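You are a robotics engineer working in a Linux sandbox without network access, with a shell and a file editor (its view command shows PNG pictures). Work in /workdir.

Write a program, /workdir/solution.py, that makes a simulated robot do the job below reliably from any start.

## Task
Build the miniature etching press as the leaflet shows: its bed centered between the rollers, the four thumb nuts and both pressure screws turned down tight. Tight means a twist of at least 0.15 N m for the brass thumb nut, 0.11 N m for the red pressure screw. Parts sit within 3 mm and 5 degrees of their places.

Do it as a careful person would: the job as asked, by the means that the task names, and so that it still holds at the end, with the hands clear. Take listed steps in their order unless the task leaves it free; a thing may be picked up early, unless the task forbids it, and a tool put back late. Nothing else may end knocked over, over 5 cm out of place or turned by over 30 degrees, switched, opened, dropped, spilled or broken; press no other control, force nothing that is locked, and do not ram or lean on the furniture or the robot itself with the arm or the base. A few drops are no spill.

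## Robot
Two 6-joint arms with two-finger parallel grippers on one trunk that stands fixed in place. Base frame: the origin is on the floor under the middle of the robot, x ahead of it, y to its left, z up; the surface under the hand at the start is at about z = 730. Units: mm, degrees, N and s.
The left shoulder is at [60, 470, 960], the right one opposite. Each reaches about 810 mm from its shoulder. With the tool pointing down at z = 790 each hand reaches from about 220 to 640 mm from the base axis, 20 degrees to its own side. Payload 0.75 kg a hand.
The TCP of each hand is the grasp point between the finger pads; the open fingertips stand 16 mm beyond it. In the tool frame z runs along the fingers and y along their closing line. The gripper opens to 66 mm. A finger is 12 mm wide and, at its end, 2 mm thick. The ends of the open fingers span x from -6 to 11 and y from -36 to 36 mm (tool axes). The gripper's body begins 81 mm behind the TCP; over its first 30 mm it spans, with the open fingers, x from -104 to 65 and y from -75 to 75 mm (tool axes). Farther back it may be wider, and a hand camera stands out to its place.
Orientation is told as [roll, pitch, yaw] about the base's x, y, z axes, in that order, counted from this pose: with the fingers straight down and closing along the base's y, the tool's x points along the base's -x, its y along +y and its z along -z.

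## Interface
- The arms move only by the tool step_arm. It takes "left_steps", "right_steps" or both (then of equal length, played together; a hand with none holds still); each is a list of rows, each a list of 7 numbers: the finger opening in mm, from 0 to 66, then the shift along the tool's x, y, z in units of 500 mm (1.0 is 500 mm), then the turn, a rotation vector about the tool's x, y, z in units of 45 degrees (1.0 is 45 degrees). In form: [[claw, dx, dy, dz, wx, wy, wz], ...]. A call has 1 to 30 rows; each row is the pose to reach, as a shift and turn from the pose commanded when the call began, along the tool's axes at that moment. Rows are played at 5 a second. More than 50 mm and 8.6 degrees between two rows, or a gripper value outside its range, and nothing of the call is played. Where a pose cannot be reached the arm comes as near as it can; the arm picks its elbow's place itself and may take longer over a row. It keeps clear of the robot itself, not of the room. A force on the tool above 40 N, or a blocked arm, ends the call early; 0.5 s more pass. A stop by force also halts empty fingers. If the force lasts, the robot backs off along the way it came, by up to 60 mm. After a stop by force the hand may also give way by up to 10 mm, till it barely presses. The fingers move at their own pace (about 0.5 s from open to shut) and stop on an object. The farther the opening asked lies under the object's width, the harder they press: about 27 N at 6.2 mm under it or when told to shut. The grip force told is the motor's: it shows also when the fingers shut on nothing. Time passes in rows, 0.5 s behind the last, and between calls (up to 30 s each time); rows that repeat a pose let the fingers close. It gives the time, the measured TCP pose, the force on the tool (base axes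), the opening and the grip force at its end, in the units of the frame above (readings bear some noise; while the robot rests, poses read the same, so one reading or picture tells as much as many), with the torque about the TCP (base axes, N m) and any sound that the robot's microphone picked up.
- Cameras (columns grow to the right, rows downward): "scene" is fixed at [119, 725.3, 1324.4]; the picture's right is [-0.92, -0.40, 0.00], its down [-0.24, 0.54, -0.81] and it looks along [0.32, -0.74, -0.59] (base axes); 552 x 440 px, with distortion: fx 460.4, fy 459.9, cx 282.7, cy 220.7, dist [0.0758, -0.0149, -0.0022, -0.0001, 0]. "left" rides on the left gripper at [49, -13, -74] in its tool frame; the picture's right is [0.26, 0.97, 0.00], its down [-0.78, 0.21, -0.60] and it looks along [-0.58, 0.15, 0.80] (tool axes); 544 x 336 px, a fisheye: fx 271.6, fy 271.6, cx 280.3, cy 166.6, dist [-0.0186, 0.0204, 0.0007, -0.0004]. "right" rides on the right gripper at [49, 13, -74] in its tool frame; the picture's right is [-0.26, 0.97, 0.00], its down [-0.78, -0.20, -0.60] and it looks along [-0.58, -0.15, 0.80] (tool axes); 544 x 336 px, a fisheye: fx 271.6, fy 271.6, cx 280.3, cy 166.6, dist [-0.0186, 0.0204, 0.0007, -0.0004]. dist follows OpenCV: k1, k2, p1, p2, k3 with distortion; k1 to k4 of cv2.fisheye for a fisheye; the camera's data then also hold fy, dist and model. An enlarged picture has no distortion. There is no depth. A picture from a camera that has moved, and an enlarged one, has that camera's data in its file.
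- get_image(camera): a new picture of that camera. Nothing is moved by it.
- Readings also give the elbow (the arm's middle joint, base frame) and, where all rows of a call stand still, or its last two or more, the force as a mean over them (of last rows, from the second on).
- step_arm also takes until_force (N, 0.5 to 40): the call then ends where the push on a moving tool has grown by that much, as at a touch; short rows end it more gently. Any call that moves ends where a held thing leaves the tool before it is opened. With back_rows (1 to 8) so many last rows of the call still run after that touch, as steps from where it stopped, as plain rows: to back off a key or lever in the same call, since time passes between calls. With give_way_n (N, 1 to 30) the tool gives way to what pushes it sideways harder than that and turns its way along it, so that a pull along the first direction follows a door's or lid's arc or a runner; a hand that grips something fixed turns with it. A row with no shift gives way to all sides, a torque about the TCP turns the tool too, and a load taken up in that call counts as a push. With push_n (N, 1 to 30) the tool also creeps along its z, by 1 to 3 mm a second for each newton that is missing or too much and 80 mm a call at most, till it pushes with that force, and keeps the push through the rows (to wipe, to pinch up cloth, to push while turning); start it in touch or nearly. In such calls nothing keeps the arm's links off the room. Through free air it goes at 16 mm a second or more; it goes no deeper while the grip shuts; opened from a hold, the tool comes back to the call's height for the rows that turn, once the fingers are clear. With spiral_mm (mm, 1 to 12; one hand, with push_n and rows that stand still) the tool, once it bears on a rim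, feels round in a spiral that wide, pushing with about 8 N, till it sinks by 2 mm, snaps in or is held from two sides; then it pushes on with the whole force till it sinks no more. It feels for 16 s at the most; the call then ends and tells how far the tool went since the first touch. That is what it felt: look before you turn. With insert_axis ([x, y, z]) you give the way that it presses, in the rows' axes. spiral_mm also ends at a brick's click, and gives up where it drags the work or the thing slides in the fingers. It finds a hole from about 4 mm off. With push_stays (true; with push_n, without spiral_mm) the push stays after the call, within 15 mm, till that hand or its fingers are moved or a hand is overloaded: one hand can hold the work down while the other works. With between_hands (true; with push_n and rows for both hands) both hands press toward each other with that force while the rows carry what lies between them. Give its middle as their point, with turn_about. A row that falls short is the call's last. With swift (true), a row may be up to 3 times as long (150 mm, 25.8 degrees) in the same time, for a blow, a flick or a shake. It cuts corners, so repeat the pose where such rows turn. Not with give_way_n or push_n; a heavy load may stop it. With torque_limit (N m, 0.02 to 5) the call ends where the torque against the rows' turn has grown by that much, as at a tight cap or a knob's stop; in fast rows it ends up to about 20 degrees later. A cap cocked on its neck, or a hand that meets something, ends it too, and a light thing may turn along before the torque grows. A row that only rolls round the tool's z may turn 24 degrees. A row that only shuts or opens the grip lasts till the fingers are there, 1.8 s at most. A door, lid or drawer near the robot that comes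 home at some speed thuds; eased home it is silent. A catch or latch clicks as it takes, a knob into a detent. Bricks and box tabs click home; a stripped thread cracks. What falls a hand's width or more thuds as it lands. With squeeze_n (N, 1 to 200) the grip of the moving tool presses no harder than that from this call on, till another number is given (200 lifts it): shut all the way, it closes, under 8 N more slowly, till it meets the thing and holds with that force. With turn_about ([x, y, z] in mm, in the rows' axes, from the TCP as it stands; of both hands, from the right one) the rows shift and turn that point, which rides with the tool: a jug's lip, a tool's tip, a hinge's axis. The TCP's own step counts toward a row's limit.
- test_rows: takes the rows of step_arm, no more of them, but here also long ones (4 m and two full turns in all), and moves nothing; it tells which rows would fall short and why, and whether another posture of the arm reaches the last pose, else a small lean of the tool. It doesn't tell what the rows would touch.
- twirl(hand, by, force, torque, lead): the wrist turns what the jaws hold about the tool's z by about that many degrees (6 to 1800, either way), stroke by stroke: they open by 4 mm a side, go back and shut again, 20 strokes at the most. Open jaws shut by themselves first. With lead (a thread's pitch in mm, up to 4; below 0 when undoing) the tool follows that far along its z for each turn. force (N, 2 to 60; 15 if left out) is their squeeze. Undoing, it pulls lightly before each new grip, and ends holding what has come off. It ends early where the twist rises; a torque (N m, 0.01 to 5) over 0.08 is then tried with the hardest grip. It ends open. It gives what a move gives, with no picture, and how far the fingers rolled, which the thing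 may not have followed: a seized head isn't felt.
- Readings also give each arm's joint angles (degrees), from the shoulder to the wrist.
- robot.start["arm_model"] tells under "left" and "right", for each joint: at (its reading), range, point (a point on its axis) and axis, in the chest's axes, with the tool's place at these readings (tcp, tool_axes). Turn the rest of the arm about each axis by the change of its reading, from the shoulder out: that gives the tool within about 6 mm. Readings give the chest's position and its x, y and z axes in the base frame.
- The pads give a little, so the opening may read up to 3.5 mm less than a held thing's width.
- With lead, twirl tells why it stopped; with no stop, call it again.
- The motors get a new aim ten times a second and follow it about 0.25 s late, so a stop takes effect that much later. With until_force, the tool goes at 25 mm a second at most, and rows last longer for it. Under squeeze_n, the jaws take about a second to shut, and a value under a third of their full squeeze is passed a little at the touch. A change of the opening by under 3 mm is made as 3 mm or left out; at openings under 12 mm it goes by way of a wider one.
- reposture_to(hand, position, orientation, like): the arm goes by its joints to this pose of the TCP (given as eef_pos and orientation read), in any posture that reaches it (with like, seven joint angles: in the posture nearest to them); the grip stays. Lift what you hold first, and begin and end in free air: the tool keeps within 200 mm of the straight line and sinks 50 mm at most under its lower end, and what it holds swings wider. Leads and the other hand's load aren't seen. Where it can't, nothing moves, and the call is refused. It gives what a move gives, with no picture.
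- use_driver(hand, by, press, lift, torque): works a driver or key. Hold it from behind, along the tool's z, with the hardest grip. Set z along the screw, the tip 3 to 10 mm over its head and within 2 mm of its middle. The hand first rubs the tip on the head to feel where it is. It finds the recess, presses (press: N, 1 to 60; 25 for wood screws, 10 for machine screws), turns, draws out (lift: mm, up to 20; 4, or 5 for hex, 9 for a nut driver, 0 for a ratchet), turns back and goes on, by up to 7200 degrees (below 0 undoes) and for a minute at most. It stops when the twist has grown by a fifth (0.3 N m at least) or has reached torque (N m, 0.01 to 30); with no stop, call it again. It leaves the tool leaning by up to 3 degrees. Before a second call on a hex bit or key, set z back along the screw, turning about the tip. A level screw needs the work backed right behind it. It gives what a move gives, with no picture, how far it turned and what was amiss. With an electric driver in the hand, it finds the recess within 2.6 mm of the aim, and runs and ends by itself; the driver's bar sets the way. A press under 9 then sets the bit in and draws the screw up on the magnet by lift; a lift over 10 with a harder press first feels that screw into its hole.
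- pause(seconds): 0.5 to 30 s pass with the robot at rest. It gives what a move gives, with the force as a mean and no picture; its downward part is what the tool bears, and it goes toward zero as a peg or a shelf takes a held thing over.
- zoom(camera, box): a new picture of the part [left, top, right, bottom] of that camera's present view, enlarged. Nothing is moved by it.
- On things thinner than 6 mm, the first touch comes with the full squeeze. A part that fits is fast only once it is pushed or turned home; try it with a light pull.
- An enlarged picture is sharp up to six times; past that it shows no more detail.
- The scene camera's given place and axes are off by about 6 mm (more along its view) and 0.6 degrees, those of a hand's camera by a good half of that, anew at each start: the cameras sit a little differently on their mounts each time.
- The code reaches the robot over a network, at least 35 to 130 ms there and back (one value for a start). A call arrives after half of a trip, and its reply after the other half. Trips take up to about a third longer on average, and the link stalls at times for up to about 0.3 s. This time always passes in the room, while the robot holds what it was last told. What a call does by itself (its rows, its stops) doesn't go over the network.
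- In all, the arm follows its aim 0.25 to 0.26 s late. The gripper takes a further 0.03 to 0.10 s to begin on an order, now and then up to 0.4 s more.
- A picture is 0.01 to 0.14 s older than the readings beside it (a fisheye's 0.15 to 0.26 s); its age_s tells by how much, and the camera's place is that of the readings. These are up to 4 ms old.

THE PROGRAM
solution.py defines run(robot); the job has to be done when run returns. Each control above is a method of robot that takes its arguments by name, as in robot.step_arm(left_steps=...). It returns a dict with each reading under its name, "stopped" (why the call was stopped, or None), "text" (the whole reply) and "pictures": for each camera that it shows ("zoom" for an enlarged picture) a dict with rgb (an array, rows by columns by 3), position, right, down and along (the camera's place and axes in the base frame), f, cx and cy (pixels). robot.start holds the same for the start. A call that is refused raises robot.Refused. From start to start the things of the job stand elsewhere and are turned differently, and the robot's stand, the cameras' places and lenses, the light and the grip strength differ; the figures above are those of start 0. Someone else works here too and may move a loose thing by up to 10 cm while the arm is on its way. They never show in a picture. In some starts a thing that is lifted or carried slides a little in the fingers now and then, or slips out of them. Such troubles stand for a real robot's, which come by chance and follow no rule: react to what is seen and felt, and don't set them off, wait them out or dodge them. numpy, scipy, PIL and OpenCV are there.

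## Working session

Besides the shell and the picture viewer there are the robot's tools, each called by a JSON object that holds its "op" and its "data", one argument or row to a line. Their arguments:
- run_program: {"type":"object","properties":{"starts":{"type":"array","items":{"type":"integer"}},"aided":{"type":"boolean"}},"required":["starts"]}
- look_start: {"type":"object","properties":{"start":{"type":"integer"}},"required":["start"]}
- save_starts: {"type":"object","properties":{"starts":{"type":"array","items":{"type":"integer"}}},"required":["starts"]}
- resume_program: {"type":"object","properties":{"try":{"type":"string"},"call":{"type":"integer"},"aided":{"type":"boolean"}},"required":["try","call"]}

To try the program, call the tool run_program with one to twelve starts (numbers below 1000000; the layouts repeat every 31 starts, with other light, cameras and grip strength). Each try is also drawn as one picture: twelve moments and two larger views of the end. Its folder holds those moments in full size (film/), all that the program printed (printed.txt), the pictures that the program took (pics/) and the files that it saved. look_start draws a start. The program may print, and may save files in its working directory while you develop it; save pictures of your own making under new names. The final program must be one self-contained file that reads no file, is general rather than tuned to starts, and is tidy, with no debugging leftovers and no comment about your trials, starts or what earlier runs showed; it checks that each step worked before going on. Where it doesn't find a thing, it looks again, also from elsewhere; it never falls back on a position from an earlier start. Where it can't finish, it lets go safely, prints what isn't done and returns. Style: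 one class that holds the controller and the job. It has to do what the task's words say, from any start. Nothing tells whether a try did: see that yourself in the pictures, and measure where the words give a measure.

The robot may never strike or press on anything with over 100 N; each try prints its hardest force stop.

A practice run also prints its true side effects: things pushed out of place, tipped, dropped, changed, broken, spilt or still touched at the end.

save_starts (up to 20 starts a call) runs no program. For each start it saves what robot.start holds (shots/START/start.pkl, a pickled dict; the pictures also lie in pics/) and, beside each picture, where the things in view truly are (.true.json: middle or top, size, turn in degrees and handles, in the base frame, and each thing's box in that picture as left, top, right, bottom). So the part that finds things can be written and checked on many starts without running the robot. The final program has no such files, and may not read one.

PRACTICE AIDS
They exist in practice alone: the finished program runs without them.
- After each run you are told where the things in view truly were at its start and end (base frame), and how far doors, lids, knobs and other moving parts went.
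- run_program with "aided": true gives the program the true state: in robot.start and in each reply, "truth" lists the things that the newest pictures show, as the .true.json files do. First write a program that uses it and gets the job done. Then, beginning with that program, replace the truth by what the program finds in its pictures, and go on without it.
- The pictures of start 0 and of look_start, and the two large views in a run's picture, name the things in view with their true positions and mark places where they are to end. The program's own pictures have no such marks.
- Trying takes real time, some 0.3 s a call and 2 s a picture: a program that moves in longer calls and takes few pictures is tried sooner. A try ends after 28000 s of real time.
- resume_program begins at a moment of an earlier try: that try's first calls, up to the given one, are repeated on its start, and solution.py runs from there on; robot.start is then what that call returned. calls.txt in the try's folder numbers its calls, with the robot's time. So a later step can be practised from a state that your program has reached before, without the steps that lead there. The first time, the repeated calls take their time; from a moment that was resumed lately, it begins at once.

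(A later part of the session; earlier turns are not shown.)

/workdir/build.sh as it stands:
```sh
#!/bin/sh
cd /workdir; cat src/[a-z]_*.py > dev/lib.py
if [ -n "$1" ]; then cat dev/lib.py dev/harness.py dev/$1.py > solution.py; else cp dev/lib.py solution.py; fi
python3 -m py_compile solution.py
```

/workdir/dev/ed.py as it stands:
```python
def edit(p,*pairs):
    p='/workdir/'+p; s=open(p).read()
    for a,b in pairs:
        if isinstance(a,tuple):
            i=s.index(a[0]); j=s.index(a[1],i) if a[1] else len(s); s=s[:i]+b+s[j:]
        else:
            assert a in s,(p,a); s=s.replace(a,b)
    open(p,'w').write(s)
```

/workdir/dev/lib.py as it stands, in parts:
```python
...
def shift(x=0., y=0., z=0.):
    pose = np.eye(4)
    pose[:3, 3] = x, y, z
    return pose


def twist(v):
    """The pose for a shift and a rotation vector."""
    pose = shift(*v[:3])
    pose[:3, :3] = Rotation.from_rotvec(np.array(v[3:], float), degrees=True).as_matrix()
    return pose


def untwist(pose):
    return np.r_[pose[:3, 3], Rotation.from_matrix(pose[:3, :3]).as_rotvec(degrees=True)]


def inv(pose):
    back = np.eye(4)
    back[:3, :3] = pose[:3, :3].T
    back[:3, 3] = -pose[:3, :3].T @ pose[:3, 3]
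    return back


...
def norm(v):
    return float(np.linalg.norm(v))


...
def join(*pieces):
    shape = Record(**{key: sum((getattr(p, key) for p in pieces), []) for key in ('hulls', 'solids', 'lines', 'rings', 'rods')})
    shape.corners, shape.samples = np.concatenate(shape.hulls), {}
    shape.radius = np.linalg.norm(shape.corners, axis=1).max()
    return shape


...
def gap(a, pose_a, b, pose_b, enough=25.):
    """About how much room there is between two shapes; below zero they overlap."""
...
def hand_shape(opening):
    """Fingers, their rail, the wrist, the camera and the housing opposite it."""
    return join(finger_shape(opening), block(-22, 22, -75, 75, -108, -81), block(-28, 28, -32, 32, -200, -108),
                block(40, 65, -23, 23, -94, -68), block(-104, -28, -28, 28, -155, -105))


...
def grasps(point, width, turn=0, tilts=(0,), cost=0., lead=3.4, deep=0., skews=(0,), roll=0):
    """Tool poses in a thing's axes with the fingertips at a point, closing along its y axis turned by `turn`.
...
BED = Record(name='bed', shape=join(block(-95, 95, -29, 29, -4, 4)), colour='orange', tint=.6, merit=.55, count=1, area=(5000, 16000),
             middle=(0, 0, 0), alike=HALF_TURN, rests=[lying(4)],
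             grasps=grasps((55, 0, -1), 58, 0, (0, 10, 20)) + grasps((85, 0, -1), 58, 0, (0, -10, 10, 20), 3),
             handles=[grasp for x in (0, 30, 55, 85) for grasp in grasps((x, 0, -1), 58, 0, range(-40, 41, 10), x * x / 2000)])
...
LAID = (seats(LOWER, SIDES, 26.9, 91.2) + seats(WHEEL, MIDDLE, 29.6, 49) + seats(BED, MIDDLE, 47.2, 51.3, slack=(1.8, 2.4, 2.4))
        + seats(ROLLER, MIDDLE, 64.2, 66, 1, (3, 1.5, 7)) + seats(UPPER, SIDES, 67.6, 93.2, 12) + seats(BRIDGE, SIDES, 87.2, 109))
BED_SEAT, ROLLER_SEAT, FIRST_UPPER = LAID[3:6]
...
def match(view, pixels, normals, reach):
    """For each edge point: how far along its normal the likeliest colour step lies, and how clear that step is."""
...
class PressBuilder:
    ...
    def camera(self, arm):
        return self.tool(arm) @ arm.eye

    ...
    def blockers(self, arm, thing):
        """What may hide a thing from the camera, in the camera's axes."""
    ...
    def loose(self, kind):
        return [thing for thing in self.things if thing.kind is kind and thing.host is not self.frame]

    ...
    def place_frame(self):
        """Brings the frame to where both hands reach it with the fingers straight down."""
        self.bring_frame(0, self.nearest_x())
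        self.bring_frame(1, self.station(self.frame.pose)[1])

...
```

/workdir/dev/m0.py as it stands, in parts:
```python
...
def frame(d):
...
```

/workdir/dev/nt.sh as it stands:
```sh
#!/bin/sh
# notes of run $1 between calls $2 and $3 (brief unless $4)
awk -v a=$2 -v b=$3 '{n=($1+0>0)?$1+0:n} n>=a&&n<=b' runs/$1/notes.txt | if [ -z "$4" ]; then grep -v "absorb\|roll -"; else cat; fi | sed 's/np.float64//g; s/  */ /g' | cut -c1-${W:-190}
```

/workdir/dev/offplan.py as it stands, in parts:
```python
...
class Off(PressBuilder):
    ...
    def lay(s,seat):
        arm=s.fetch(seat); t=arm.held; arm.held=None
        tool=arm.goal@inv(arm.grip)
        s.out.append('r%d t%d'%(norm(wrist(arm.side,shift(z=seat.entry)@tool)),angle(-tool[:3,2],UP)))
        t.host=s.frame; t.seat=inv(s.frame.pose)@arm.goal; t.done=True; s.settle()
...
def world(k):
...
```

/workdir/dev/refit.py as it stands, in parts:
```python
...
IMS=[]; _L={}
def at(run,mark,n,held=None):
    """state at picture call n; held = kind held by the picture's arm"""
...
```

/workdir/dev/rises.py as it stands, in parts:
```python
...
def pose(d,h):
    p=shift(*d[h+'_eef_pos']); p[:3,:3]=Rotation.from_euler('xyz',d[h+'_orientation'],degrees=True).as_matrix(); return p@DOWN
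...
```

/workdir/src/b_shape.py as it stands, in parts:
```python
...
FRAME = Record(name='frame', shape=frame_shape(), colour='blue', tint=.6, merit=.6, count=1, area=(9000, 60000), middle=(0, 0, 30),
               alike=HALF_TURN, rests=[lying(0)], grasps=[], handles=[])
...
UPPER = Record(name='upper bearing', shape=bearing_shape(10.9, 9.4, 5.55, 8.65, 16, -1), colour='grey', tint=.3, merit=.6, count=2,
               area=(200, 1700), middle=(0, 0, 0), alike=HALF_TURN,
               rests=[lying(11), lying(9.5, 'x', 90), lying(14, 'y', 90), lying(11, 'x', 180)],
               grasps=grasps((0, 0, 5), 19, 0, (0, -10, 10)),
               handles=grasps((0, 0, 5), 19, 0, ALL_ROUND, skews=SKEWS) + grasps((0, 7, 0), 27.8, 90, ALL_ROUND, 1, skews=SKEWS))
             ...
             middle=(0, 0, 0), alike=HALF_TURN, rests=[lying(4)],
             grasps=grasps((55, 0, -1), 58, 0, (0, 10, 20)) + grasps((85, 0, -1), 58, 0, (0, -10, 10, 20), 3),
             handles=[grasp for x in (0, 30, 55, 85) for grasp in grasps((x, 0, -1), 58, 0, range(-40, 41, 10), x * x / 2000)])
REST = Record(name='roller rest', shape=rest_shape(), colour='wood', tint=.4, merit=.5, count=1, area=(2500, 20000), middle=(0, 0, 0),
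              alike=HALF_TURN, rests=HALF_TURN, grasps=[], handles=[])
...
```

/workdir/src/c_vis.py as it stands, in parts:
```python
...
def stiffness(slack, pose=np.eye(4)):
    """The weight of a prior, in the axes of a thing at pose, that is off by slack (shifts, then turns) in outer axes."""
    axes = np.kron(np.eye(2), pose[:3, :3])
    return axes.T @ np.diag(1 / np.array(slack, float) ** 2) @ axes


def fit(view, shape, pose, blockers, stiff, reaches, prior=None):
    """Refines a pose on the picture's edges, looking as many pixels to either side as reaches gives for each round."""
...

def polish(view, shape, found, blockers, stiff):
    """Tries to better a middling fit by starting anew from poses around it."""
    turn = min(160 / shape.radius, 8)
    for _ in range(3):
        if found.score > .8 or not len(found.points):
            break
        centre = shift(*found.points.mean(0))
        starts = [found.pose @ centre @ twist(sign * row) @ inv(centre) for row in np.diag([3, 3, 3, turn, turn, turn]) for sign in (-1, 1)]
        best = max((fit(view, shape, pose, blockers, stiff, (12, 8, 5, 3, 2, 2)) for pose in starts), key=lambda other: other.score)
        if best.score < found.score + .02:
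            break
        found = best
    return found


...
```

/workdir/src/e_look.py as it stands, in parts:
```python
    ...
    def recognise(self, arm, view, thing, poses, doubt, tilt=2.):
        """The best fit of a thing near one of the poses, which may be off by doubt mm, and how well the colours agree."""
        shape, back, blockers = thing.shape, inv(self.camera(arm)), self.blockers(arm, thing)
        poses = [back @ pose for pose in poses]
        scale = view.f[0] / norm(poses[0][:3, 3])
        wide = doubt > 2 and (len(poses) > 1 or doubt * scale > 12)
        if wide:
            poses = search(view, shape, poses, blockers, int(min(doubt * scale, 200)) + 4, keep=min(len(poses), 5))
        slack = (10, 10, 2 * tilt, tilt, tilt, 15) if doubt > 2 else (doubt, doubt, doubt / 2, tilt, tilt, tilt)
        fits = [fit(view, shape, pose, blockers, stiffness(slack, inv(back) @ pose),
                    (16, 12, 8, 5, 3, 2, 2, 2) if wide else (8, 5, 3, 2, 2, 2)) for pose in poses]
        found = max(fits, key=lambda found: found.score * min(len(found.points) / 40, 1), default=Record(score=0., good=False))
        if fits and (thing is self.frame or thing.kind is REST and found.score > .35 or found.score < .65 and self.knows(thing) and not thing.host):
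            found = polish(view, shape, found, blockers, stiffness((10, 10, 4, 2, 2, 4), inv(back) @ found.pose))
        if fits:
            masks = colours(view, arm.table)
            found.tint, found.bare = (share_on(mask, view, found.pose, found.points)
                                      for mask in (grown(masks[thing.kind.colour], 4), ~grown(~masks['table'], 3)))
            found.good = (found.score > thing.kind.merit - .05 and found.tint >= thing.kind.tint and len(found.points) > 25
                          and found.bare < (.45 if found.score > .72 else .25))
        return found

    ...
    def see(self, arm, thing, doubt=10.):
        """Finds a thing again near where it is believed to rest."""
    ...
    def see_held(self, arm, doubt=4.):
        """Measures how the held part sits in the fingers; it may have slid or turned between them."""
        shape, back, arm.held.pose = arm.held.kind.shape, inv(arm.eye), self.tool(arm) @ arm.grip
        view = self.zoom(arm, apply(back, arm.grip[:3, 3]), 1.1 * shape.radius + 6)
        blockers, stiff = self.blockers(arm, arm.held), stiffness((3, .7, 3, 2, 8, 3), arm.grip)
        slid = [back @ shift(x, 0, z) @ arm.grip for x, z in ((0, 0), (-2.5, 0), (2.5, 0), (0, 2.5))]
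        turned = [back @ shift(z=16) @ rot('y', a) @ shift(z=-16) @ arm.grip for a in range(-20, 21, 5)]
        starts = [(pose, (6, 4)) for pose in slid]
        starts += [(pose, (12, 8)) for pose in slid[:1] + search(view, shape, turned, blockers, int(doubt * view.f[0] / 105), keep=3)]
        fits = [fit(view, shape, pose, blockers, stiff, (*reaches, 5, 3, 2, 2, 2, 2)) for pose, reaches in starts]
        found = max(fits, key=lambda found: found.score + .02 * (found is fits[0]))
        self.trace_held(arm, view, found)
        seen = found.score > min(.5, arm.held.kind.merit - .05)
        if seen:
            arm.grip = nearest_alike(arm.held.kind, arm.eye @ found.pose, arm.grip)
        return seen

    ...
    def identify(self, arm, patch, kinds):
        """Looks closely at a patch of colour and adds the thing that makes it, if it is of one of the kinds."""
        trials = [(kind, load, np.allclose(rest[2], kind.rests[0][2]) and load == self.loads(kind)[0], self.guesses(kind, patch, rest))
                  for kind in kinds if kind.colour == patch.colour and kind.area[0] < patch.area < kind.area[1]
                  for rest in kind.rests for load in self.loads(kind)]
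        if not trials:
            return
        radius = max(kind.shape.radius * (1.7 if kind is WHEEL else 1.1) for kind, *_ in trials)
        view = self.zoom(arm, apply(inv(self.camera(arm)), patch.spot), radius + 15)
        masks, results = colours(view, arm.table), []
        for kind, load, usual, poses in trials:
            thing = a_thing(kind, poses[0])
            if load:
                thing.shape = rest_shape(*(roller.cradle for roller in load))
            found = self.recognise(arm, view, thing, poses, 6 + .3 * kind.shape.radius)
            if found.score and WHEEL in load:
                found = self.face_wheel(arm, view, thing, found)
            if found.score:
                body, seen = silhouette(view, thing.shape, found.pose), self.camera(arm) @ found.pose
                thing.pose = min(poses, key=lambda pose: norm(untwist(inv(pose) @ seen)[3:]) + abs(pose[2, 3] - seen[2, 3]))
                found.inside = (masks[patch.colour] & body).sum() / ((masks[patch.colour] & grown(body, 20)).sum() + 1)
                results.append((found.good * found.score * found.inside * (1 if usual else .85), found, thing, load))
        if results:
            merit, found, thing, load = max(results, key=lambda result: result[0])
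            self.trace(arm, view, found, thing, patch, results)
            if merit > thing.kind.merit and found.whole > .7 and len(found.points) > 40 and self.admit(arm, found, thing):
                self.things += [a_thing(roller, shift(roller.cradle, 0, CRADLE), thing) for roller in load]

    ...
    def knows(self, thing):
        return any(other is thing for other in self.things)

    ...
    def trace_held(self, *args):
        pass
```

View /workdir/pics/a.png

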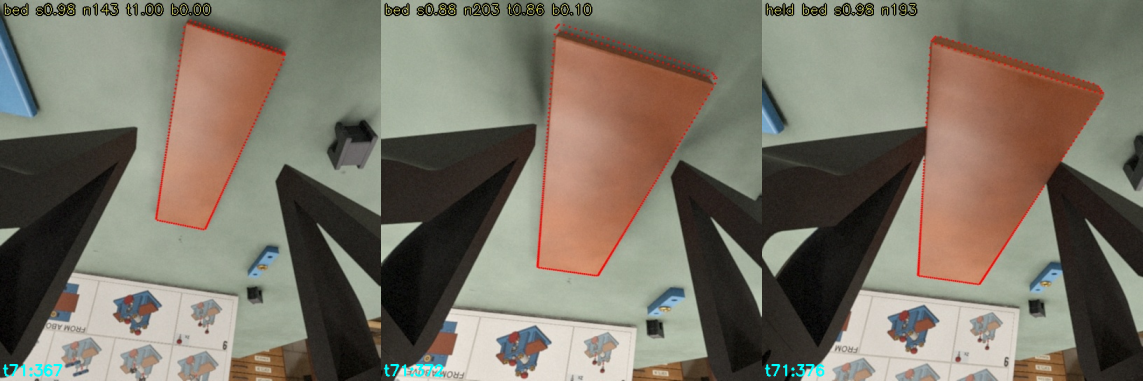

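```bash
cd /workdir && for r in "77 900 935" "81 695 712" "63 208 245" "63 548 575" ; do set -- $r; echo "== $1"; W=150 dev/nt.sh 044_start$1 $2 $3 | grep -v "hop err\|see frame\|let go\|rest options"; done
```

```text
== 77
900 see thumb nut s0.87 n210 t1.00 b0.00 [ 0.36 3.06 1.6 -0.36 -0.14 1.09]
903 see thumb nut s0.72 n425 t0.96 b0.00 [-0.18 0.1 0.12 -0. 0.26 1.21]
905 see thumb nut s0.73 n425 t0.98 b0.00 [-0.01 -0.25 -0.03 0.08 0.44 -0.38]
907 sink 11.1 short -1.1 moved [ 0.66 0.73 -12.23] F [-1.6, -0.3, 2.8]
909 STOP stopped in row 8 (right hand): the held thing left the tool; the commanded pose is now the measured one
909 !!!! FAILED RuntimeError('stopped in row 8 (right hand): the held thing left the tool; the commanded pose is now the measured one') t 1296.1 ['scr
912 rise 105 [ -0.63 -0.22 110.88]
916 id thumb nut s0.61 n219 b0.22 i0.86 t0.78 w1.00 [ 402.49 -178.16 739.7 ]
920 id thumb nut s0.44 n127 b0.16 i0.97 t0.83 w0.99 [ 400.16 -176.65 737. ]
924 id thumb nut s0.58 n158 b0.20 i0.83 t0.79 w0.99 [ 404.04 -179.12 739.7 ]
930 id thumb nut s0.67 n27 b0.00 i0.91 t1.00 w0.45 [ 401.74 -178.8 739.7 ]
== 81
695 roll 6 op 33 (4,) t 961 tip [31.97 43.71 95.54] left 289 F [1.2, 1.2, -0.1] Mz 0.05 w 32.2 0.0 
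696 roll 6 op 33 (4,) t 962 tip [32.09 43.69 93.74] left 283 F [5.6, 8.2, 0.7] Mz 0.11 w 32.2 0.0 
697 roll 6 op 0 (4,) t 964 tip [33.33 41.66 93.26] left 277 F [-7.0, -14.0, 0.0] Mz 0.1 w 18.4 33.0 
698 roll 6 op 0 (4,) t 965 tip [34.6 41.13 93.15] left 271 F [0.6, -1.7, -2.8] Mz 0.11 w 17.9 33.1 
699 roll 6 op 0 (4,) t 966 tip [35.45 40.45 93.25] left 265 F [-6.1, -12.3, -5.9] Mz 0.21 w 17.4 33.3 
700 roll 6 op 0 (4,) t 968 tip [36.15 40.01 93.25] left 259 F [-1.7, -4.9, -4.4] Mz 0.18 w 17.3 32.8 
701 roll 6 op 0 (4,) t 969 tip [36.93 39.31 93.06] left 253 F [-1.9, -7.5, -2.5] Mz 0.24 w 17.1 33.1 
702 roll 6 op 0 (4,) t 970 tip [43.53 35.63 92.65] left 247 F [6.8, 8.0, -0.1] Mz 0.06 w 0.0 0.0 
703 STOP stopped in row 1 (right hand): the held thing left the tool; the commanded pose is now the measured one
703 roll 6 op 0 (4,) t 971 tip [42.97 35.09 92.66] left 247 F [-3.5, -7.9, 0.1] Mz 0.01 w 0.0 24.8 stopped in row 1 (right hand): the held thing left 
704 roll 6 op 0 (4,) t 972 tip [43.52 35.85 92.65] left 241 F [5.5, 7.6, 0.8] Mz 0.07 w 0.0 25.3 
705 roll 6 op 0 (4,) t 973 tip [43.41 35.63 95.36] left 235 F [-7.7, -11.7, -0.2] Mz 0.07 w 0.0 25.2 
706 roll 6 op 0 (4,) t 974 tip [43.4 35.72 95.36] left 229 F [-3.6, -6.8, 1.2] Mz 0.08 w 0.0 25.2 
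707 tighten False thumb nut 0 idle [0.1 0.05 0.11] [ 0.01 0.02 0.12 0.09 0.15 -0.03 -0.08 -0.02 -0.02 -0.01]
708 rise 40 [ 0.83 0.39 51.81]
== 63
209 see lower bearing s0.77 n720 t1.00 b0.00 [-0.11 0.04 0.29 1.21 -0.15 -0.03]
211 see lower bearing s0.74 n759 t0.98 b0.00 [-0.1 -0.05 -0.31 0.95 -0.28 -0.04]
214 sink 19.1 short -0.3 moved [ -0.49 0.16 -19.37] F [-2.2, 2.4, 3.6]
216 rise 40 [ 2.11 0.93 42.47]
217 held lower bea s0.38 n496 change [ -3.65 -2.4 -4.05 -0.64 -16.26 -2.42] pos [ 6.97 -2.4 14.71] w 19.2
218 held lower bea s0.50 n651 change [10.1 -0.85 2.92 -0.32 -0.37 -0.72] pos [-5.34 -0.85 5.44] w 19.2
218 !!!! FAILED RuntimeError('the part has slipped') t 286.1 ['lay', 'fetch', 'take', 'take', 'check_hold']
219 STOP stopped in row 1 (left hand): the held thing left the tool; the commanded pose is now the measured one
219 !!!! FAILED RuntimeError('stopped in row 1 (left hand): the held thing left the tool; the commanded pose is now the measured one') t 288.6 ['recov
221 rise 106 [ 0.18 -0.38 111.03]
226 id lower bea s0.83 n605 b0.00 i0.98 t1.00 w0.97 [334.24 127.48 739. ]
226 -- take left lower bearing [334.38 126.33 739. ] cost 1.2 tilt 10 t 296.6
229 see lower bearing s0.81 n437 t1.00 b0.00 [ 2.24 -1.02 -1.03 0.47 -3.08 0.66]
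232 see lower bearing s0.73 n725 t1.00 b0.00 [ 0.57 0.02 1.59 0.59 -0.28 -0. ]
234 see lower bearing s0.76 n745 t1.00 b0.00 [-0.2 0.02 0.44 1.13 -0.1 0.04]
236 sink 17.4 short 0.2 moved [ -0.32 0.08 -17.14] F [-4.0, 3.8, 3.2]
238 rise 40 [ 1.41 0.58 40.05]
239 held lower bea s0.76 n644 change [ 0.31 0.01 0.04 -0.24 0.6 -0.03] pos [ 3.11 0.01 10.34] w 18.5
239 -- insert left lower bearing [ 0. -42. 26.9] t 316.3
243 held lower bea s0.78 n645 change [-0.06 -0.07 0.26 0.07 -0.17 -0.09] pos [ 3.22 -0.06 10.09] w 18.5
== 63
548 held upper bea s0.76 n508 change [-0.15 0.12 -0.09 -0.1 1.6 1.36] pos [-0.35 0.12 19.28] w 18.5
548 -- aside upper bearing
554 held upper bea s0.84 n510 change [ 0.28 -0.33 0.6 -0.51 -0.29 0.61] pos [-0.1 -0.19 18.67] w 18.5
555 STOP stopped in row 5 (left hand): the held thing left the tool; the commanded pose is now the measured one
555 !!!! FAILED RuntimeError('stopped in row 5 (left hand): the held thing left the tool; the commanded pose is now the measured one') t 756.6 ['lay',
557 rise 101 [ 1.74 -0.39 107.42]
562 id upper bea s0.76 n447 b0.00 i0.99 t0.79 w1.00 [457.06 389.12 739.5 ]
562 -- take left upper bearing [452.09 391.89 739.5 ] cost 10.4 tilt 50 t 764.5
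565 see upper bearing s0.85 n432 t0.83 b0.01 [ 0.27 3.29 -2.51 -0.07 0.01 -1.36]
568 see upper bearing s0.82 n676 t0.66 b0.02 [ 1.54 0.11 0.79 -0.06 0.05 -0.81]
570 see upper bearing s0.80 n646 t0.71 b0.04 [-0.06 -0.02 0.08 -0.12 -0.04 -0.63]
571 sink 8.8 short -0.0 moved [-0.02 -0.15 -8.78] F [-8.7, 4.5, 4.0]
573 rise 40 [ 5. -0.21 41.48]
574 held upper bea s0.82 n476 change [-0.27 -0.05 0.41 0.14 0.14 -0.97] pos [-1.45 -0.27 20.63] w 27.2
574 -- aside upper bearing
```

```bash
cd /workdir && for r in "77 935 1010" "81 708 750" ; do set -- $r; echo "== $1"; W=150 dev/nt.sh 044_start$1 $2 $3 | grep -v "hop err\|see frame\|let go\|rest options\| rise \|roll 6"; done
```

```text
== 77
954 id thumb nut s0.52 n111 b0.22 i0.81 t0.78 w0.99 [ 403.2 -176.97 739.7 ]
974 id thumb nut s0.69 n83 b0.01 i0.95 t0.99 w0.99 [ 400.74 -177.13 739.7 ]
974 -- take right thumb nut [ 397.7 -177.39 739.7 ] cost 9.4 tilt 50 t 1361.0
977 see thumb nut s0.67 n212 t0.99 b0.00 [ 1.06 -1.02 -0.24 0.33 0.42 0. ]
980 see thumb nut s0.60 n422 t0.93 b0.00 [-0.66 -0.03 -0.45 -0.08 0.27 -0. ]
982 see thumb nut s0.59 n423 t0.94 b0.00 [ 0.08 -0.15 -0.07 -0.24 0.44 -0. ]
983 sink 14.2 short -0.6 moved [ -0.38 -0.08 -14.83] F [-10.5, -4.2, 4.7]
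986 held thumb nut s0.62 n346 change [-0.5 0.18 0.8 1.31 1.24 -0.53] pos [ 1.75 -0.18 13.27] w 19.1
986 -- aside thumb nut
990 held thumb nut s0.61 n345 change [-0.03 -0.09 0.25 -0.46 -0.55 0.19] pos [ 1.89 -0.08 13.06] w 19.1
992 sink 6.3 short 0.5 moved [-0.55 0.08 -5.76] F [-9.1, 1.3, 3.8]
997 see thumb nut s0.66 n389 t0.94 b0.00 [ 0.28 0.24 -2.78 -0.6 -0.05 -2.43]
997 put at [ 500. -400. 737.]
997 -- take right thumb nut [ 498.52 -398.05 737. ] cost 0.0 tilt 0 t 1398.3
1001 see thumb nut s0.74 n210 t1.00 b0.00 [ 0.47 0.74 -1.35 -0.46 -0.99 -0.39]
1004 see thumb nut s0.57 n426 t0.99 b0.00 [ 0. -0.39 -0.48 -0.36 -0.04 4.58]
1006 see thumb nut s0.57 n425 t0.99 b0.00 [ 0.23 -0.09 -0.14 -0.18 0.07 0.81]
1007 sink 10.6 short 0.3 moved [ -0.44 -0.15 -10.35] F [-6.5, 0.5, 2.8]
1010 held thumb nut s0.58 n330 change [ 1.03 -0.04 0.07 -0.2 0.29 0. ] pos [ 1.49 -0.04 15.23] w 18.3
1010 -- insert right thumb nut [-30. -42. 99.1] t 1416.6
== 81
714 see_seated True s0.74 thumb nut [ 29.68 42.44 100.74] tilt 0.4
718 see_seated True s0.73 thumb nut [30.14 42.2 99.74] tilt 0.7
721 see_seated True s0.73 thumb nut [ 30.08 42.13 100.31] tilt 0.7
723 sink 9.0 short -0.8 moved [ 0.34 -0.75 -9.75] F [1.7, -1.2, 1.6]
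724 roll 157 op 14 () 0.08 t 998 tip [30.66 41.3 97.82] left 154 F [-0.5, -0.3, -1.0] Mz -0.14 w 18.6 34.1 stopped in row 3 (left hand): the torque gr
726 see_seated True s0.68 thumb nut [ 30.62 41.36 100.09] tilt 0.7
734 tighten True thumb nut 0 idle [0.1 0.07 0.11] [0.06 0.21 0.28 0.26]
737 see_seated True s0.68 thumb nut [29.7 41.99 98.7 ] tilt 0.5
737 seated 1 thumb nut [-0.3 -0.01 -0.4 ] 0.5 TRUE [29.3 42.5 98. ]
737 ==== MARK screw_on thumb nut t 1012.1
737 -- take right thumb nut [ 369.72 -132.13 737. ] cost 0.0 tilt 0 t 1012.1
743 see thumb nut s0.80 n210 t1.00 b0.00 [-3.73 6.78 1.2 0.41 0.63 0.01]
746 see thumb nut s0.71 n426 t0.99 b0.01 [ 0.86 -0.83 0.16 -0.84 1.6 3.55]
746 !!!! FAILED RuntimeError('there is no room for the fingers') t 1023.9 ['screw_on', 'fetch', 'take', 'take', 'grip', 'close_in']
749 -- take right thumb nut [ 370.22 -124.97 737. ] cost 0.0 tilt 0 t 1030.4
```

```bash
cd /workdir && for r in "73 368 392" "73 495 600" "67 465 500" ; do set -- $r; echo "== $1"; W=140 dev/nt.sh 044_start$1 $2 $3 | grep -v "hop err\|see frame\|let go\|rest options\| rise \|roll 6\| see [a-z]"; done
```

```text
== 73
370 sink 8.8 short -0.1 moved [-0.16 0.19 -8.87] F [-4.5, 2.5, 3.2]
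372 STOP stopped in row 7 (left hand): the held thing left the tool; the commanded pose is now the measured one
372 !!!! FAILED RuntimeError('stopped in row 7 (left hand): the held thing left the tool; the commanded pose is now the measured one') t 462
379 id bed s1.00 n118 b0.00 i1.00 t1.00 w0.66 [457.65 332.75 734. ]
383 id bed s0.99 n126 b0.00 i1.00 t1.00 w0.70 [470.68 326.17 734. ]
383 -- take left bed [479.35 321.09 734. ] cost 0.5 tilt 10 t 473.6
392 sink 8.3 short 0.5 moved [-0.48 0.08 -7.74] F [-6.3, 2.3, 3.4]
== 73
497 sink 11.2 short -0.4 moved [ -0.61 -0.24 -11.58] F [-5.0, -0.1, 2.7]
499 STOP stopped in row 8 (right hand): the held thing left the tool; the commanded pose is now the measured one
499 !!!! FAILED RuntimeError('stopped in row 8 (right hand): the held thing left the tool; the commanded pose is now the measured one') t 63
509 id upper bea s0.84 n479 b0.03 i0.99 t0.55 w0.99 [ 513.33 -471.06 741. ]
509 -- take right upper bearing [ 515.05 -476.41 741. ] cost 0.0 tilt 0 t 644.9
520 sink 8.2 short 0.5 moved [ 0.28 -0.14 -7.71] F [-3.6, 1.0, 3.2]
523 held upper bea s0.81 n528 change [ 0.14 -0.3 0.39 -0.32 0.28 0.28] pos [ 2.91 0.3 21.04] w 18.1
523 -- insert right upper bearing [ 0. -42. 67.6] t 665.6
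527 held upper bea s0.81 n527 change [ 0.01 -0.02 -0.03 -0.16 -0.17 0.17] pos [ 2.92 0.33 21.07] w 18.1
530 held upper bea s0.81 n528 change [-0.05 0.02 -0.11 0.02 0.08 -0.07] pos [ 2.87 0.31 21.18] w 18.1
534 sink 7.5 short 3.4 moved [ 0.95 1.46 -4.04] F [0.2, 2.5, 11.7]
537 held upper bea s0.75 n529 change [-0.04 0.16 0.66 1.57 0.9 0.28] pos [ 2.83 0.14 20.52] w 18.1
541 sink 7.4 short 0.4 moved [ 0.33 0.19 -6.94] F [0.2, 2.1, 3.3]
544 sink 12.5 short 0.1 moved [ -0.07 -0.29 -12.36] F [-1.4, 1.4, 3.6]
544 inserted [ 0.05 0.16 8.04 0.37 -0.18 0.19]
550 see_seated True s0.82 upper bearing [ -0.39 -42.24 71.27] tilt 0.6
555 see_seated True s0.83 upper bearing [ 0.26 -41.42 69.37] tilt 1.8
559 see_seated True s0.79 upper bearing [ -0.02 -42.28 71.95] tilt 1.6
563 see_seated True s0.77 upper bearing [ 0.19 -42.25 73.61] tilt 1.0
563 seated -2 upper bearing [ 0.19 -0.25 6.01] 1.0 TRUE [ -0.7 -43.1 70. ]
563 !!!! FAILED RuntimeError("the upper bearing isn't down in its place") t 713.0 ['lay', 'confirm']
570 -- press upper bearing [ 0.19 -42.25 73.61]
579 sink 18.0 short 6.0 moved [ 0.26 -0.66 -12. ] F [-0.6, -2.7, 18.7]
583 see_seated True s0.85 upper bearing [ -0.2 -41.53 67.33] tilt 0.3
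583 seated 1 upper bearing [-0.2 0.47 -0.27] 0.3 TRUE [ -0.8 -42.1 66. ]
583 ==== MARK lay upper bearing t 740.3
588 see_seated True s0.88 plain roller [-1.1 0.94 61.55] tilt 0.5
588 seated 1 plain roller [-1.1 0.94 -2.65] 1.1 TRUE [-2. -0.1 63. ]
588 ==== MARK recheck plain roller t 743.8
588 -- take right upper bearing [ 379.31 -238.75 741. ] cost 0.2 tilt 0 t 743.8
597 sink 10.1 short -0.4 moved [ 0.36 0.07 -10.48] F [-2.4, -1.0, 3.0]
600 held upper bea s0.81 n527 change [ 0.31 -0.27 0.05 -0.38 0.43 0.2 ] pos [ 3.25 0.27 20.28] w 18.1
600 -- insert right upper bearing [ 0. 42. 67.6] t 759.3
== 67
468 sink 6.5 short -1.1 moved [-0.2 0.01 -7.61] F [-0.2, -0.7, 2.7]
471 sink 7.2 short 0.9 moved [ 0.4 -0.68 -6.31] F [0.9, 1.2, 4.0]
471 inserted [ 0.18 -0.44 10.18 0.63 -0.01 0.09]
477 see_seated True s0.83 upper bearing [ 0.2 -42.41 70.85] tilt 1.2
482 see_seated True s0.84 upper bearing [ 0.07 -42.09 72.04] tilt 2.5
482 seated -2 upper bearing [ 0.07 -0.09 4.44] 2.5 TRUE [ -0.4 -42.2 72. ]
482 !!!! FAILED RuntimeError("the upper bearing isn't down in its place") t 613.5 ['lay', 'confirm']
484 -- press upper bearing [ 0.07 -42.09 72.04]
493 sink 18.0 short 6.8 moved [ 0.71 0.88 -11.17] F [-1.9, -2.1, 19.0]
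497 see_seated True s0.86 upper bearing [ 0.07 -41.61 67.01] tilt 0.6
497 seated 1 upper bearing [ 0.07 0.39 -0.59] 0.6 TRUE [ -0.3 -41.2 67. ]
497 ==== MARK lay upper bearing t 635.3
```

```bash
cd /workdir && grep -h "left the tool" runs/04[24]_start*/notes.txt | grep STOP | wc -l; for f in runs/04[24]_start*/notes.txt; do grep -H "FAILED" $f | grep "left the tool\|slipped" | sed -E "s/.*(04._start[0-9]+).notes.txt:([0-9]+).*Error\(.(.{12}).*t [0-9.]+ (.*)/\1 \2 \3 \4/" | tr -d "'," | head -4; done
cat > /tmp/t3.py <<'EOF'
exec(open('/workdir/dev/offplan.py').read().split("if __name__")[0])
s=world(0); s.place_frame()
for seat in LAID[:3]: s.lay(seat)
bed=s.loose(BED)[0]
np.set_printoptions(precision=1)
for tilt in (-10,0,10,20):
    row=[]
    for x in range(48,64):
        g=grasps((x,0,-1),58,0,(tilt,))
        best=[]
        for gr in g:
            tool=s.frame.pose@BED_SEAT.pose@gr.tool
            hand=hand_shape(62)
            best.append(min(gap(hand,shift(z=up)@tool,o.kind.shape,o.pose,9) for o in s.things if o is s.frame or o.host is s.frame for up in (0,20,45)))
        row.append('%d:%.1f/%.1f'%(x,*best))
    print(tilt,' '.join(row))
EOF
python3 /tmp/t3.py
```

```text
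7
042_start39 213 stopped in r [place_frame bring_frame relay put_aside put_aside travel swing glide play follow]
044_start63 218 the part has [lay fetch take take check_hold]
044_start63 219 stopped in r [recover rise rise play follow]
044_start63 555 stopped in r [lay fetch relay put_aside put_aside hop hop glide play follow]
044_start73 372 stopped in r [lay fetch take take rise rise play follow]
044_start73 499 stopped in r [lay fetch take take rise rise play follow]
044_start77 909 stopped in r [screw_on fetch take take rise rise play follow]
044_start79 516 the part has [lay fetch relay take take check_hold]
044_start79 523 the part has [lay fetch put_aside put_aside check_hold]
044_start79 536 the part has [lay fetch put_aside put_aside check_hold]
044_start79 542 the part has [lay fetch put_aside put_aside check_hold]
-10 48:-5.4/-5.4 49:-5.4/-5.4 50:-5.0/-5.4 51:-4.9/-5.4 52:-5.0/-5.4 53:-5.0/-5.2 54:-4.9/-4.9 55:-5.0/-5.0 56:-5.0/-5.0 57:-5.0/-5.0 58:-4.9/-5.0 59:-5.0/-5.0 60:-5.0/-5.0 61:-5.0/-5.0 62:-5.0/-5.0 63:-4.3/-4.8
0 48:-4.1/-5.8 49:-3.1/-5.8 50:-2.2/-5.8 51:-1.8/-5.8 52:-1.8/-5.0 53:-1.8/-4.1 54:-1.6/-3.1 55:-0.8/-2.2 56:-0.1/-1.2 57:0.6/-0.3 58:-0.2/-0.2 59:-1.0/-1.0 60:-1.0/-1.0 61:-1.0/-1.0 62:-1.0/-1.0 63:-1.0/-1.0
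10 48:-0.0/-2.4 49:1.0/-1.4 50:1.6/-0.4 51:2.5/0.6 52:3.3/1.6 53:3.5/2.5 54:2.7/3.0 55:1.7/2.0 56:0.7/1.0 57:0.0/0.2 58:-0.1/-0.1 59:-0.9/-1.0 60:-1.9/-1.9 61:-1.9/-1.9 62:-1.9/-1.9 63:-1.9/-1.9
20 48:1.1/0.6 49:2.0/1.4 50:2.5/2.1 51:3.0/2.9 52:2.4/2.9 53:2.2/2.4 54:1.7/2.2 55:0.9/1.3 56:0.1/0.5 57:-0.4/-0.3 58:-0.6/-0.5 59:-0.7/-0.8 60:-1.7/-1.8 61:-2.7/-2.7 62:-2.7/-2.7 63:-2.7/-2.7
```

```bash
cd /workdir && cat > /tmp/ed1.py <<'EOF'
exec(open('dev/ed.py').read())
edit('src/b_shape.py',("grasps((55, 0, -1), 58, 0, (0, 10, 20)) +","grasps((53, 0, -1), 58, 0, (10, 20)) +"))
edit('src/c_vis.py',('''def polish(view, shape, found, blockers, stiff):
    """Tries to better a middling fit by starting anew from poses around it."""''','''def polish(view, shape, found, blockers, stiff, enough=.8):
    """Tries to better a middling fit by starting anew from poses around it."""'''),("if found.score > .8 or not","if found.score > enough or not"))
edit('src/e_look.py',
('''        if fits and (thing is self.frame or thing.kind is REST and found.score > .35 or found.score < .65 and self.knows(thing) and not thing.host):
            found = polish(view, shape, found, blockers, stiffness((10, 10, 4, 2, 2, 4), inv(back) @ found.pose))
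''','''        if fits and (thing.kind is REST and found.score > .35 or thing is self.frame or self.knows(thing) and not thing.host):
            enough = .94 if thing.kind is BED else .8 if thing.kind in (FRAME, REST) else .65
            found = polish(view, shape, found, blockers, stiffness((10, 10, 4, 2, 2, 4), inv(back) @ found.pose), enough)
'''),
('''        self.trace_held(arm, view, found)
''','''        found = polish(view, shape, found, blockers, stiffness((3, 2, 3, 6, 8, 6), arm.grip), arm.held.kind.merit + .05)
        self.trace_held(arm, view, found)
'''),
('''            if merit > thing.kind.merit and found.whole''','''            lost = thing.kind.name in self.last_places
            if merit > thing.kind.merit * (.85 if lost else 1) and found.whole'''))
EOF
python3 /tmp/ed1.py && ./build.sh full && cat > /tmp/t2.py <<'EOF'
exec(open('/workdir/dev/refit.py').read())
import time
for run,mark,n,kind in (('044_start79',500,515,UPPER),('044_start79',500,536,UPPER)):
    s,arm,view=at(run,mark,n,kind)
    s.zoom=lambda *a: view
    t0=time.time(); print(s.see_held(arm), time.time()-t0)
import glob
for n in (370,372,397,426):
    s,arm,view=at('044_start71',max(m for m in (int(f.split('_')[-1][:-4]) for f in glob.glob('/workdir/runs/044_start71/state_*')) if m<n),n)
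    s.zoom=lambda *a: view
    bed=s.loose(BED)[0]; f=[e for e in _L['044_start71'] if e[0]==n][0][4]['fits'][0][2]
    bed.pose=s.camera(arm)@f
    t0=time.time(); print(s.see(arm,bed,3), time.time()-t0)
cv2.imwrite('/workdir/pics/a.png',np.hstack([cv2.resize(i,(400,400)) for i in IMS[:4]])[:,:,::-1])
EOF
python3 /tmp/t2.py
```

```text
515 held upper bea s0.87 n557 change [ 1.19  0.1  -0.23 -0.97  0.45  9.38] pos [ 8.83 -1.19 18.8 ] w 26.9
True 1.2390611171722412
536 held upper bea s0.68 n526 change [ 1.67  0.76  1.35 -1.48  2.72  8.83] pos [ 9.35 -1.67 17.17] w 26.9
True 0.735018253326416
370 see bed s0.88 n203 t0.87 b0.09 [ 0.01 -0.    0.    0.06 -0.01 -0.  ]
370 absorb left bed score 0.88 chi 0.0 inn [ 0.    0.    0.    0.06 -0.01  0.  ] [-1.32 -0.35 -0.26  4.55 -1.71  1.33] 
True 0.22876882553100586
372 see bed s0.88 n203 t0.86 b0.10 [ 0.01 -0.01  0.01  0.1  -0.02  0.  ]
372 absorb left bed score 0.88 chi 0.0 inn [ 0.    0.01  0.01  0.1  -0.02  0.  ] [-1.32 -0.34 -0.28  4.53 -1.72  1.33] 
True 0.2018110752105713
397 see bed s0.98 n203 t1.00 b0.00 [-1.96  0.01 -0.28 -0.3  -0.22  0.02]
397 absorb left bed score 0.98 chi 0.1 inn [ 0.17  0.17 -0.28 -0.3  -0.22 -0.02] [-1.32 -0.18 -0.21  4.41 -2.04  1.23] 
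True 0.21235871315002441
426 see bed s0.97 n203 t1.00 b0.00 [ 0.  0.  0.  0. -0. -0.]
426 absorb left bed score 0.97 chi 0.0 inn [ 0.  0.  0.  0. -0.  0.] [-1.31 -0.15 -0.17  4.28 -2.4   1.25] 
True 0.037526845932006836
```

```bash
cd /workdir && cat > /tmp/ed1.py <<'EOF'
exec(open('dev/ed.py').read())
edit('src/c_vis.py',('''        best = max((fit(view, shape, pose, blockers, stiff, (12, 8, 5, 3, 2, 2)) for pose in starts), key=lambda other: other.score)
''','''        fits = [fit(view, shape, pose, blockers, stiff, (*reaches, 5, 3, 2, 2)) for pose in starts for reaches in ((12, 8), ())]
        best = max(fits, key=lambda other: other.score)
'''))
EOF
python3 /tmp/ed1.py && ./build.sh full && python3 /tmp/t2.py
```

```text
515 held upper bea s0.87 n557 change [ 1.19  0.1  -0.23 -0.97  0.45  9.38] pos [ 8.83 -1.19 18.8 ] w 26.9
True 1.5616695880889893
536 held upper bea s0.68 n526 change [ 1.67  0.76  1.35 -1.48  2.72  8.83] pos [ 9.35 -1.67 17.17] w 26.9
True 1.073122501373291
370 see bed s0.88 n203 t0.87 b0.09 [ 0.01 -0.    0.    0.06 -0.01 -0.  ]
370 absorb left bed score 0.88 chi 0.0 inn [ 0.    0.    0.    0.06 -0.01  0.  ] [-1.32 -0.35 -0.26  4.55 -1.71  1.33] 
True 0.4029872417449951
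372 see bed s0.88 n203 t0.86 b0.10 [ 0.01 -0.01  0.01  0.1  -0.02  0.  ]
372 absorb left bed score 0.88 chi 0.0 inn [ 0.    0.01  0.01  0.1  -0.02  0.  ] [-1.32 -0.34 -0.28  4.53 -1.72  1.33] 
True 0.38120436668395996
397 see bed s0.98 n203 t1.00 b0.00 [-1.96  0.01 -0.28 -0.3  -0.22  0.02]
397 absorb left bed score 0.98 chi 0.1 inn [ 0.17  0.17 -0.28 -0.3  -0.22 -0.02] [-1.32 -0.18 -0.21  4.41 -2.04  1.23] 
True 0.3657815456390381
426 see bed s0.97 n203 t1.00 b0.00 [ 0.  0.  0.  0. -0. -0.]
426 absorb left bed score 0.97 chi 0.0 inn [ 0.  0.  0.  0. -0.  0.] [-1.31 -0.15 -0.17  4.28 -2.4   1.25] 
True 0.04035139083862305
```

```bash
cd /workdir && cat > /tmp/t4.py <<'EOF'
exec(open('/workdir/dev/refit.py').read())
n=372
s,arm,view=at('044_start71',max(m for m in (int(f.split('_')[-1][:-4]) for f in glob.glob('/workdir/runs/044_start71/state_*')) if m<n),n)
bed=s.loose(BED)[0]; f=[e for e in _L['044_start71'] if e[0]==n][0][4]['fits'][0][2]
bed.pose=s.camera(arm)@f; bl=s.blockers(arm,bed); st=stiffness((10,10,4,2,2,4),bed.pose)
for d in (-5,-4,-3,-2,2,3,4,5):
  for z in (0,):
    r=fit(view,BED.shape,f@shift(d,0,z),bl,st,(5,3,2,2)); print(d,z,'%.2f'%r.score,untwist(inv(f)@r.pose))
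for z in (-3,3):
    r=fit(view,BED.shape,f@shift(0,0,z),bl,st,(5,3,2,2)); print(0,z,'%.2f'%r.score,untwist(inv(f)@r.pose))
EOF
python3 /tmp/t4.py
```

```text
-5 0 0.89 [-3.85 -0.   -0.48 -0.69 -0.4   0.06]
-4 0 0.89 [-3.85 -0.   -0.48 -0.69 -0.4   0.06]
-3 0 0.89 [-3.85 -0.   -0.48 -0.68 -0.4   0.06]
-2 0 0.98 [-1.86  0.   -0.24 -0.45 -0.15  0.02]
2 0 0.79 [ 1.79 -0.09  0.28  1.25 -0.1   0.01]
3 0 0.77 [ 2.94 -0.11  0.38  1.58 -0.09  0.01]
4 0 0.73 [ 3.91 -0.02 -0.13 -0.07 -0.18  0.02]
5 0 0.74 [ 5.27 -0.02 -0.1   0.06 -0.18  0.02]
0 -3 0.86 [-0.3  -0.22 -0.52 -0.14  0.36 -0.23]
0 3 0.88 [ 0.01 -0.01  0.02  0.1  -0.02  0.  ]
```

```bash
cd /workdir && cat > /tmp/ed1.py <<'EOF'
exec(open('dev/ed.py').read())
edit('src/c_vis.py',('''        starts = [found.pose @ centre @ twist(sign * row) @ inv(centre) for row in np.diag([3, 3, 3, turn, turn, turn]) for sign in (-1, 1)]
        fits = [fit(view, shape, pose, blockers, stiff, (*reaches, 5, 3, 2, 2)) for pose in starts for reaches in ((12, 8), ())]
''','''        fits = [fit(view, shape, found.pose @ centre @ twist(sign * size * row) @ inv(centre), blockers, stiff, (*reaches, 5, 3, 2, 2))
                for row in np.diag([3, 3, 3, turn, turn, turn]) for sign in (-1, 1) for size, reaches in ((1, (12, 8)), (.6, ()))]
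'''))
EOF
python3 /tmp/ed1.py && ./build.sh full && python3 /tmp/t2.py | grep -v absorb
```

```text
515 held upper bea s0.87 n557 change [ 1.19  0.1  -0.23 -0.97  0.45  9.38] pos [ 8.83 -1.19 18.8 ] w 26.9
True 1.64310622215271
536 held upper bea s0.68 n526 change [ 1.67  0.76  1.35 -1.48  2.72  8.83] pos [ 9.35 -1.67 17.17] w 26.9
True 1.0199074745178223
370 see bed s0.98 n203 t1.00 b0.00 [-1.89  0.01 -0.21 -0.34 -0.19  0.02]
True 0.34096288681030273
372 see bed s0.98 n203 t1.00 b0.00 [-1.86  0.   -0.23 -0.44 -0.15  0.02]
True 0.32831406593322754
397 see bed s0.98 n203 t1.00 b0.00 [-1.96  0.01 -0.28 -0.29 -0.22  0.02]
True 0.47800350189208984
426 see bed s0.97 n203 t1.00 b0.00 [ 0.  0.  0.  0. -0. -0.]
True 0.04707050323486328
```

```bash
cd /workdir && cat > dev/seatstats.py <<'EOF'
import re,sys,glob,numpy as np,collections
np.set_printoptions(precision=1,suppress=True)
D=collections.defaultdict(list)
Z={'lower bearing':26.9,'handwheel roller':29.6,'bed':47.2,'plain roller':64.2,'upper bearing':67.6,'bridge':87.2,'thumb nut':99.1,'pressure screw':101}
for pat in sys.argv[1:]:
  for f in sorted(glob.glob(f'/workdir/runs/{pat}*/notes.txt')):
    for l in open(f):
        m=re.match(r'(\d+) seated (-?\d) (.*?) \[(.*?)\] (\S+) TRUE \[(.*?)\]',l)
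        if m and int(m[2])>0:
            k=m[3]; v=np.array(m[4].split(),float); t=np.array(m[6].split(),float)
            if k in('lower bearing','upper bearing','bridge','pressure screw','thumb nut'): t[1]-=42*np.sign(t[1])
            if k=='thumb nut': t[0]-=30*np.sign(t[0])
            if k=='handwheel roller': t[1]+=10
            t[2]-=Z[k]
            D[k].append((v,t,f.split('/')[-2],m[1]))
for k,a in D.items():
    v=np.array([x[0] for x in a]); t=np.array([x[1] for x in a])
    print(k,len(a),'true mean',t.mean(0),'sd',t.std(0),'max',np.abs(t).max(0),'| vis-true sd',(v-t).std(0),'max',np.abs(v-t).max(0))
    for x in a:
        if np.linalg.norm(x[1][:2])>2.2: print('    ',x[2],x[3],x[0],x[1])
EOF
python3 dev/seatstats.py 042 044
```

```text
lower bearing 44 true mean [ 0.2 -0.1 -0.4] sd [0.5 0.6 0.5] max [1.5 1.2 0.9] | vis-true sd [0.6 0.7 1. ] max [1.5 1.5 2.3]
handwheel roller 22 true mean [ 0.1  0.3 -0.1] sd [0.6 0.8 0.5] max [1.  1.9 0.6] | vis-true sd [0.6 0.6 0.7] max [1.4 1.5 2.1]
bed 43 true mean [-0.2 -0.2 -0.8] sd [0.7 0.5 0.5] max [2.  1.1 1.2] | vis-true sd [0.6 0.4 0.9] max [1.5 0.8 2.6]
plain roller 44 true mean [-0.1  0.3 -0.8] sd [1.3 0.6 0.6] max [3.  1.1 2.2] | vis-true sd [0.6 0.7 1.4] max [1.5 1.4 3.2]
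     042_start41 671 [-2.8  0.7  0. ] [-2.1  0.9 -1.2]
     044_start63 462 [-1.9  0.6  0.2] [-2.   1.1 -2.2]
     044_start67 442 [ 2.3 -0.6 -0.3] [ 2.1  0.8 -0.2]
     044_start73 487 [-2.5 -0.5 -0.1] [-3.  -0.2 -1.2]
     044_start81 414 [ 2.7 -0.3 -0.6] [ 3.   0.9 -1.2]
upper bearing 43 true mean [-0.2 -0.1 -1. ] sd [0.5 0.4 1. ] max [1.5 1.  4.4] | vis-true sd [0.7 0.4 1.3] max [2.  1.1 3.9]
bridge 42 true mean [-0.5 -0.3  0.3] sd [0.7 0.6 0.5] max [2.1 1.2 0.8] | vis-true sd [0.5 0.6 0.7] max [1.3 1.4 1.8]
thumb nut 79 true mean [-0.6  0.  -0.9] sd [0.6 0.4 0.8] max [1.8 1.  2.1] | vis-true sd [0.8 0.6 1.3] max [2.6 1.8 4.4]
pressure screw 37 true mean [-0.5 -0.2 -0.5] sd [0.8 0.5 0.5] max [1.6 1.  1. ] | vis-true sd [0.7 0.8 1.1] max [1.7 2.4 4. ]
```

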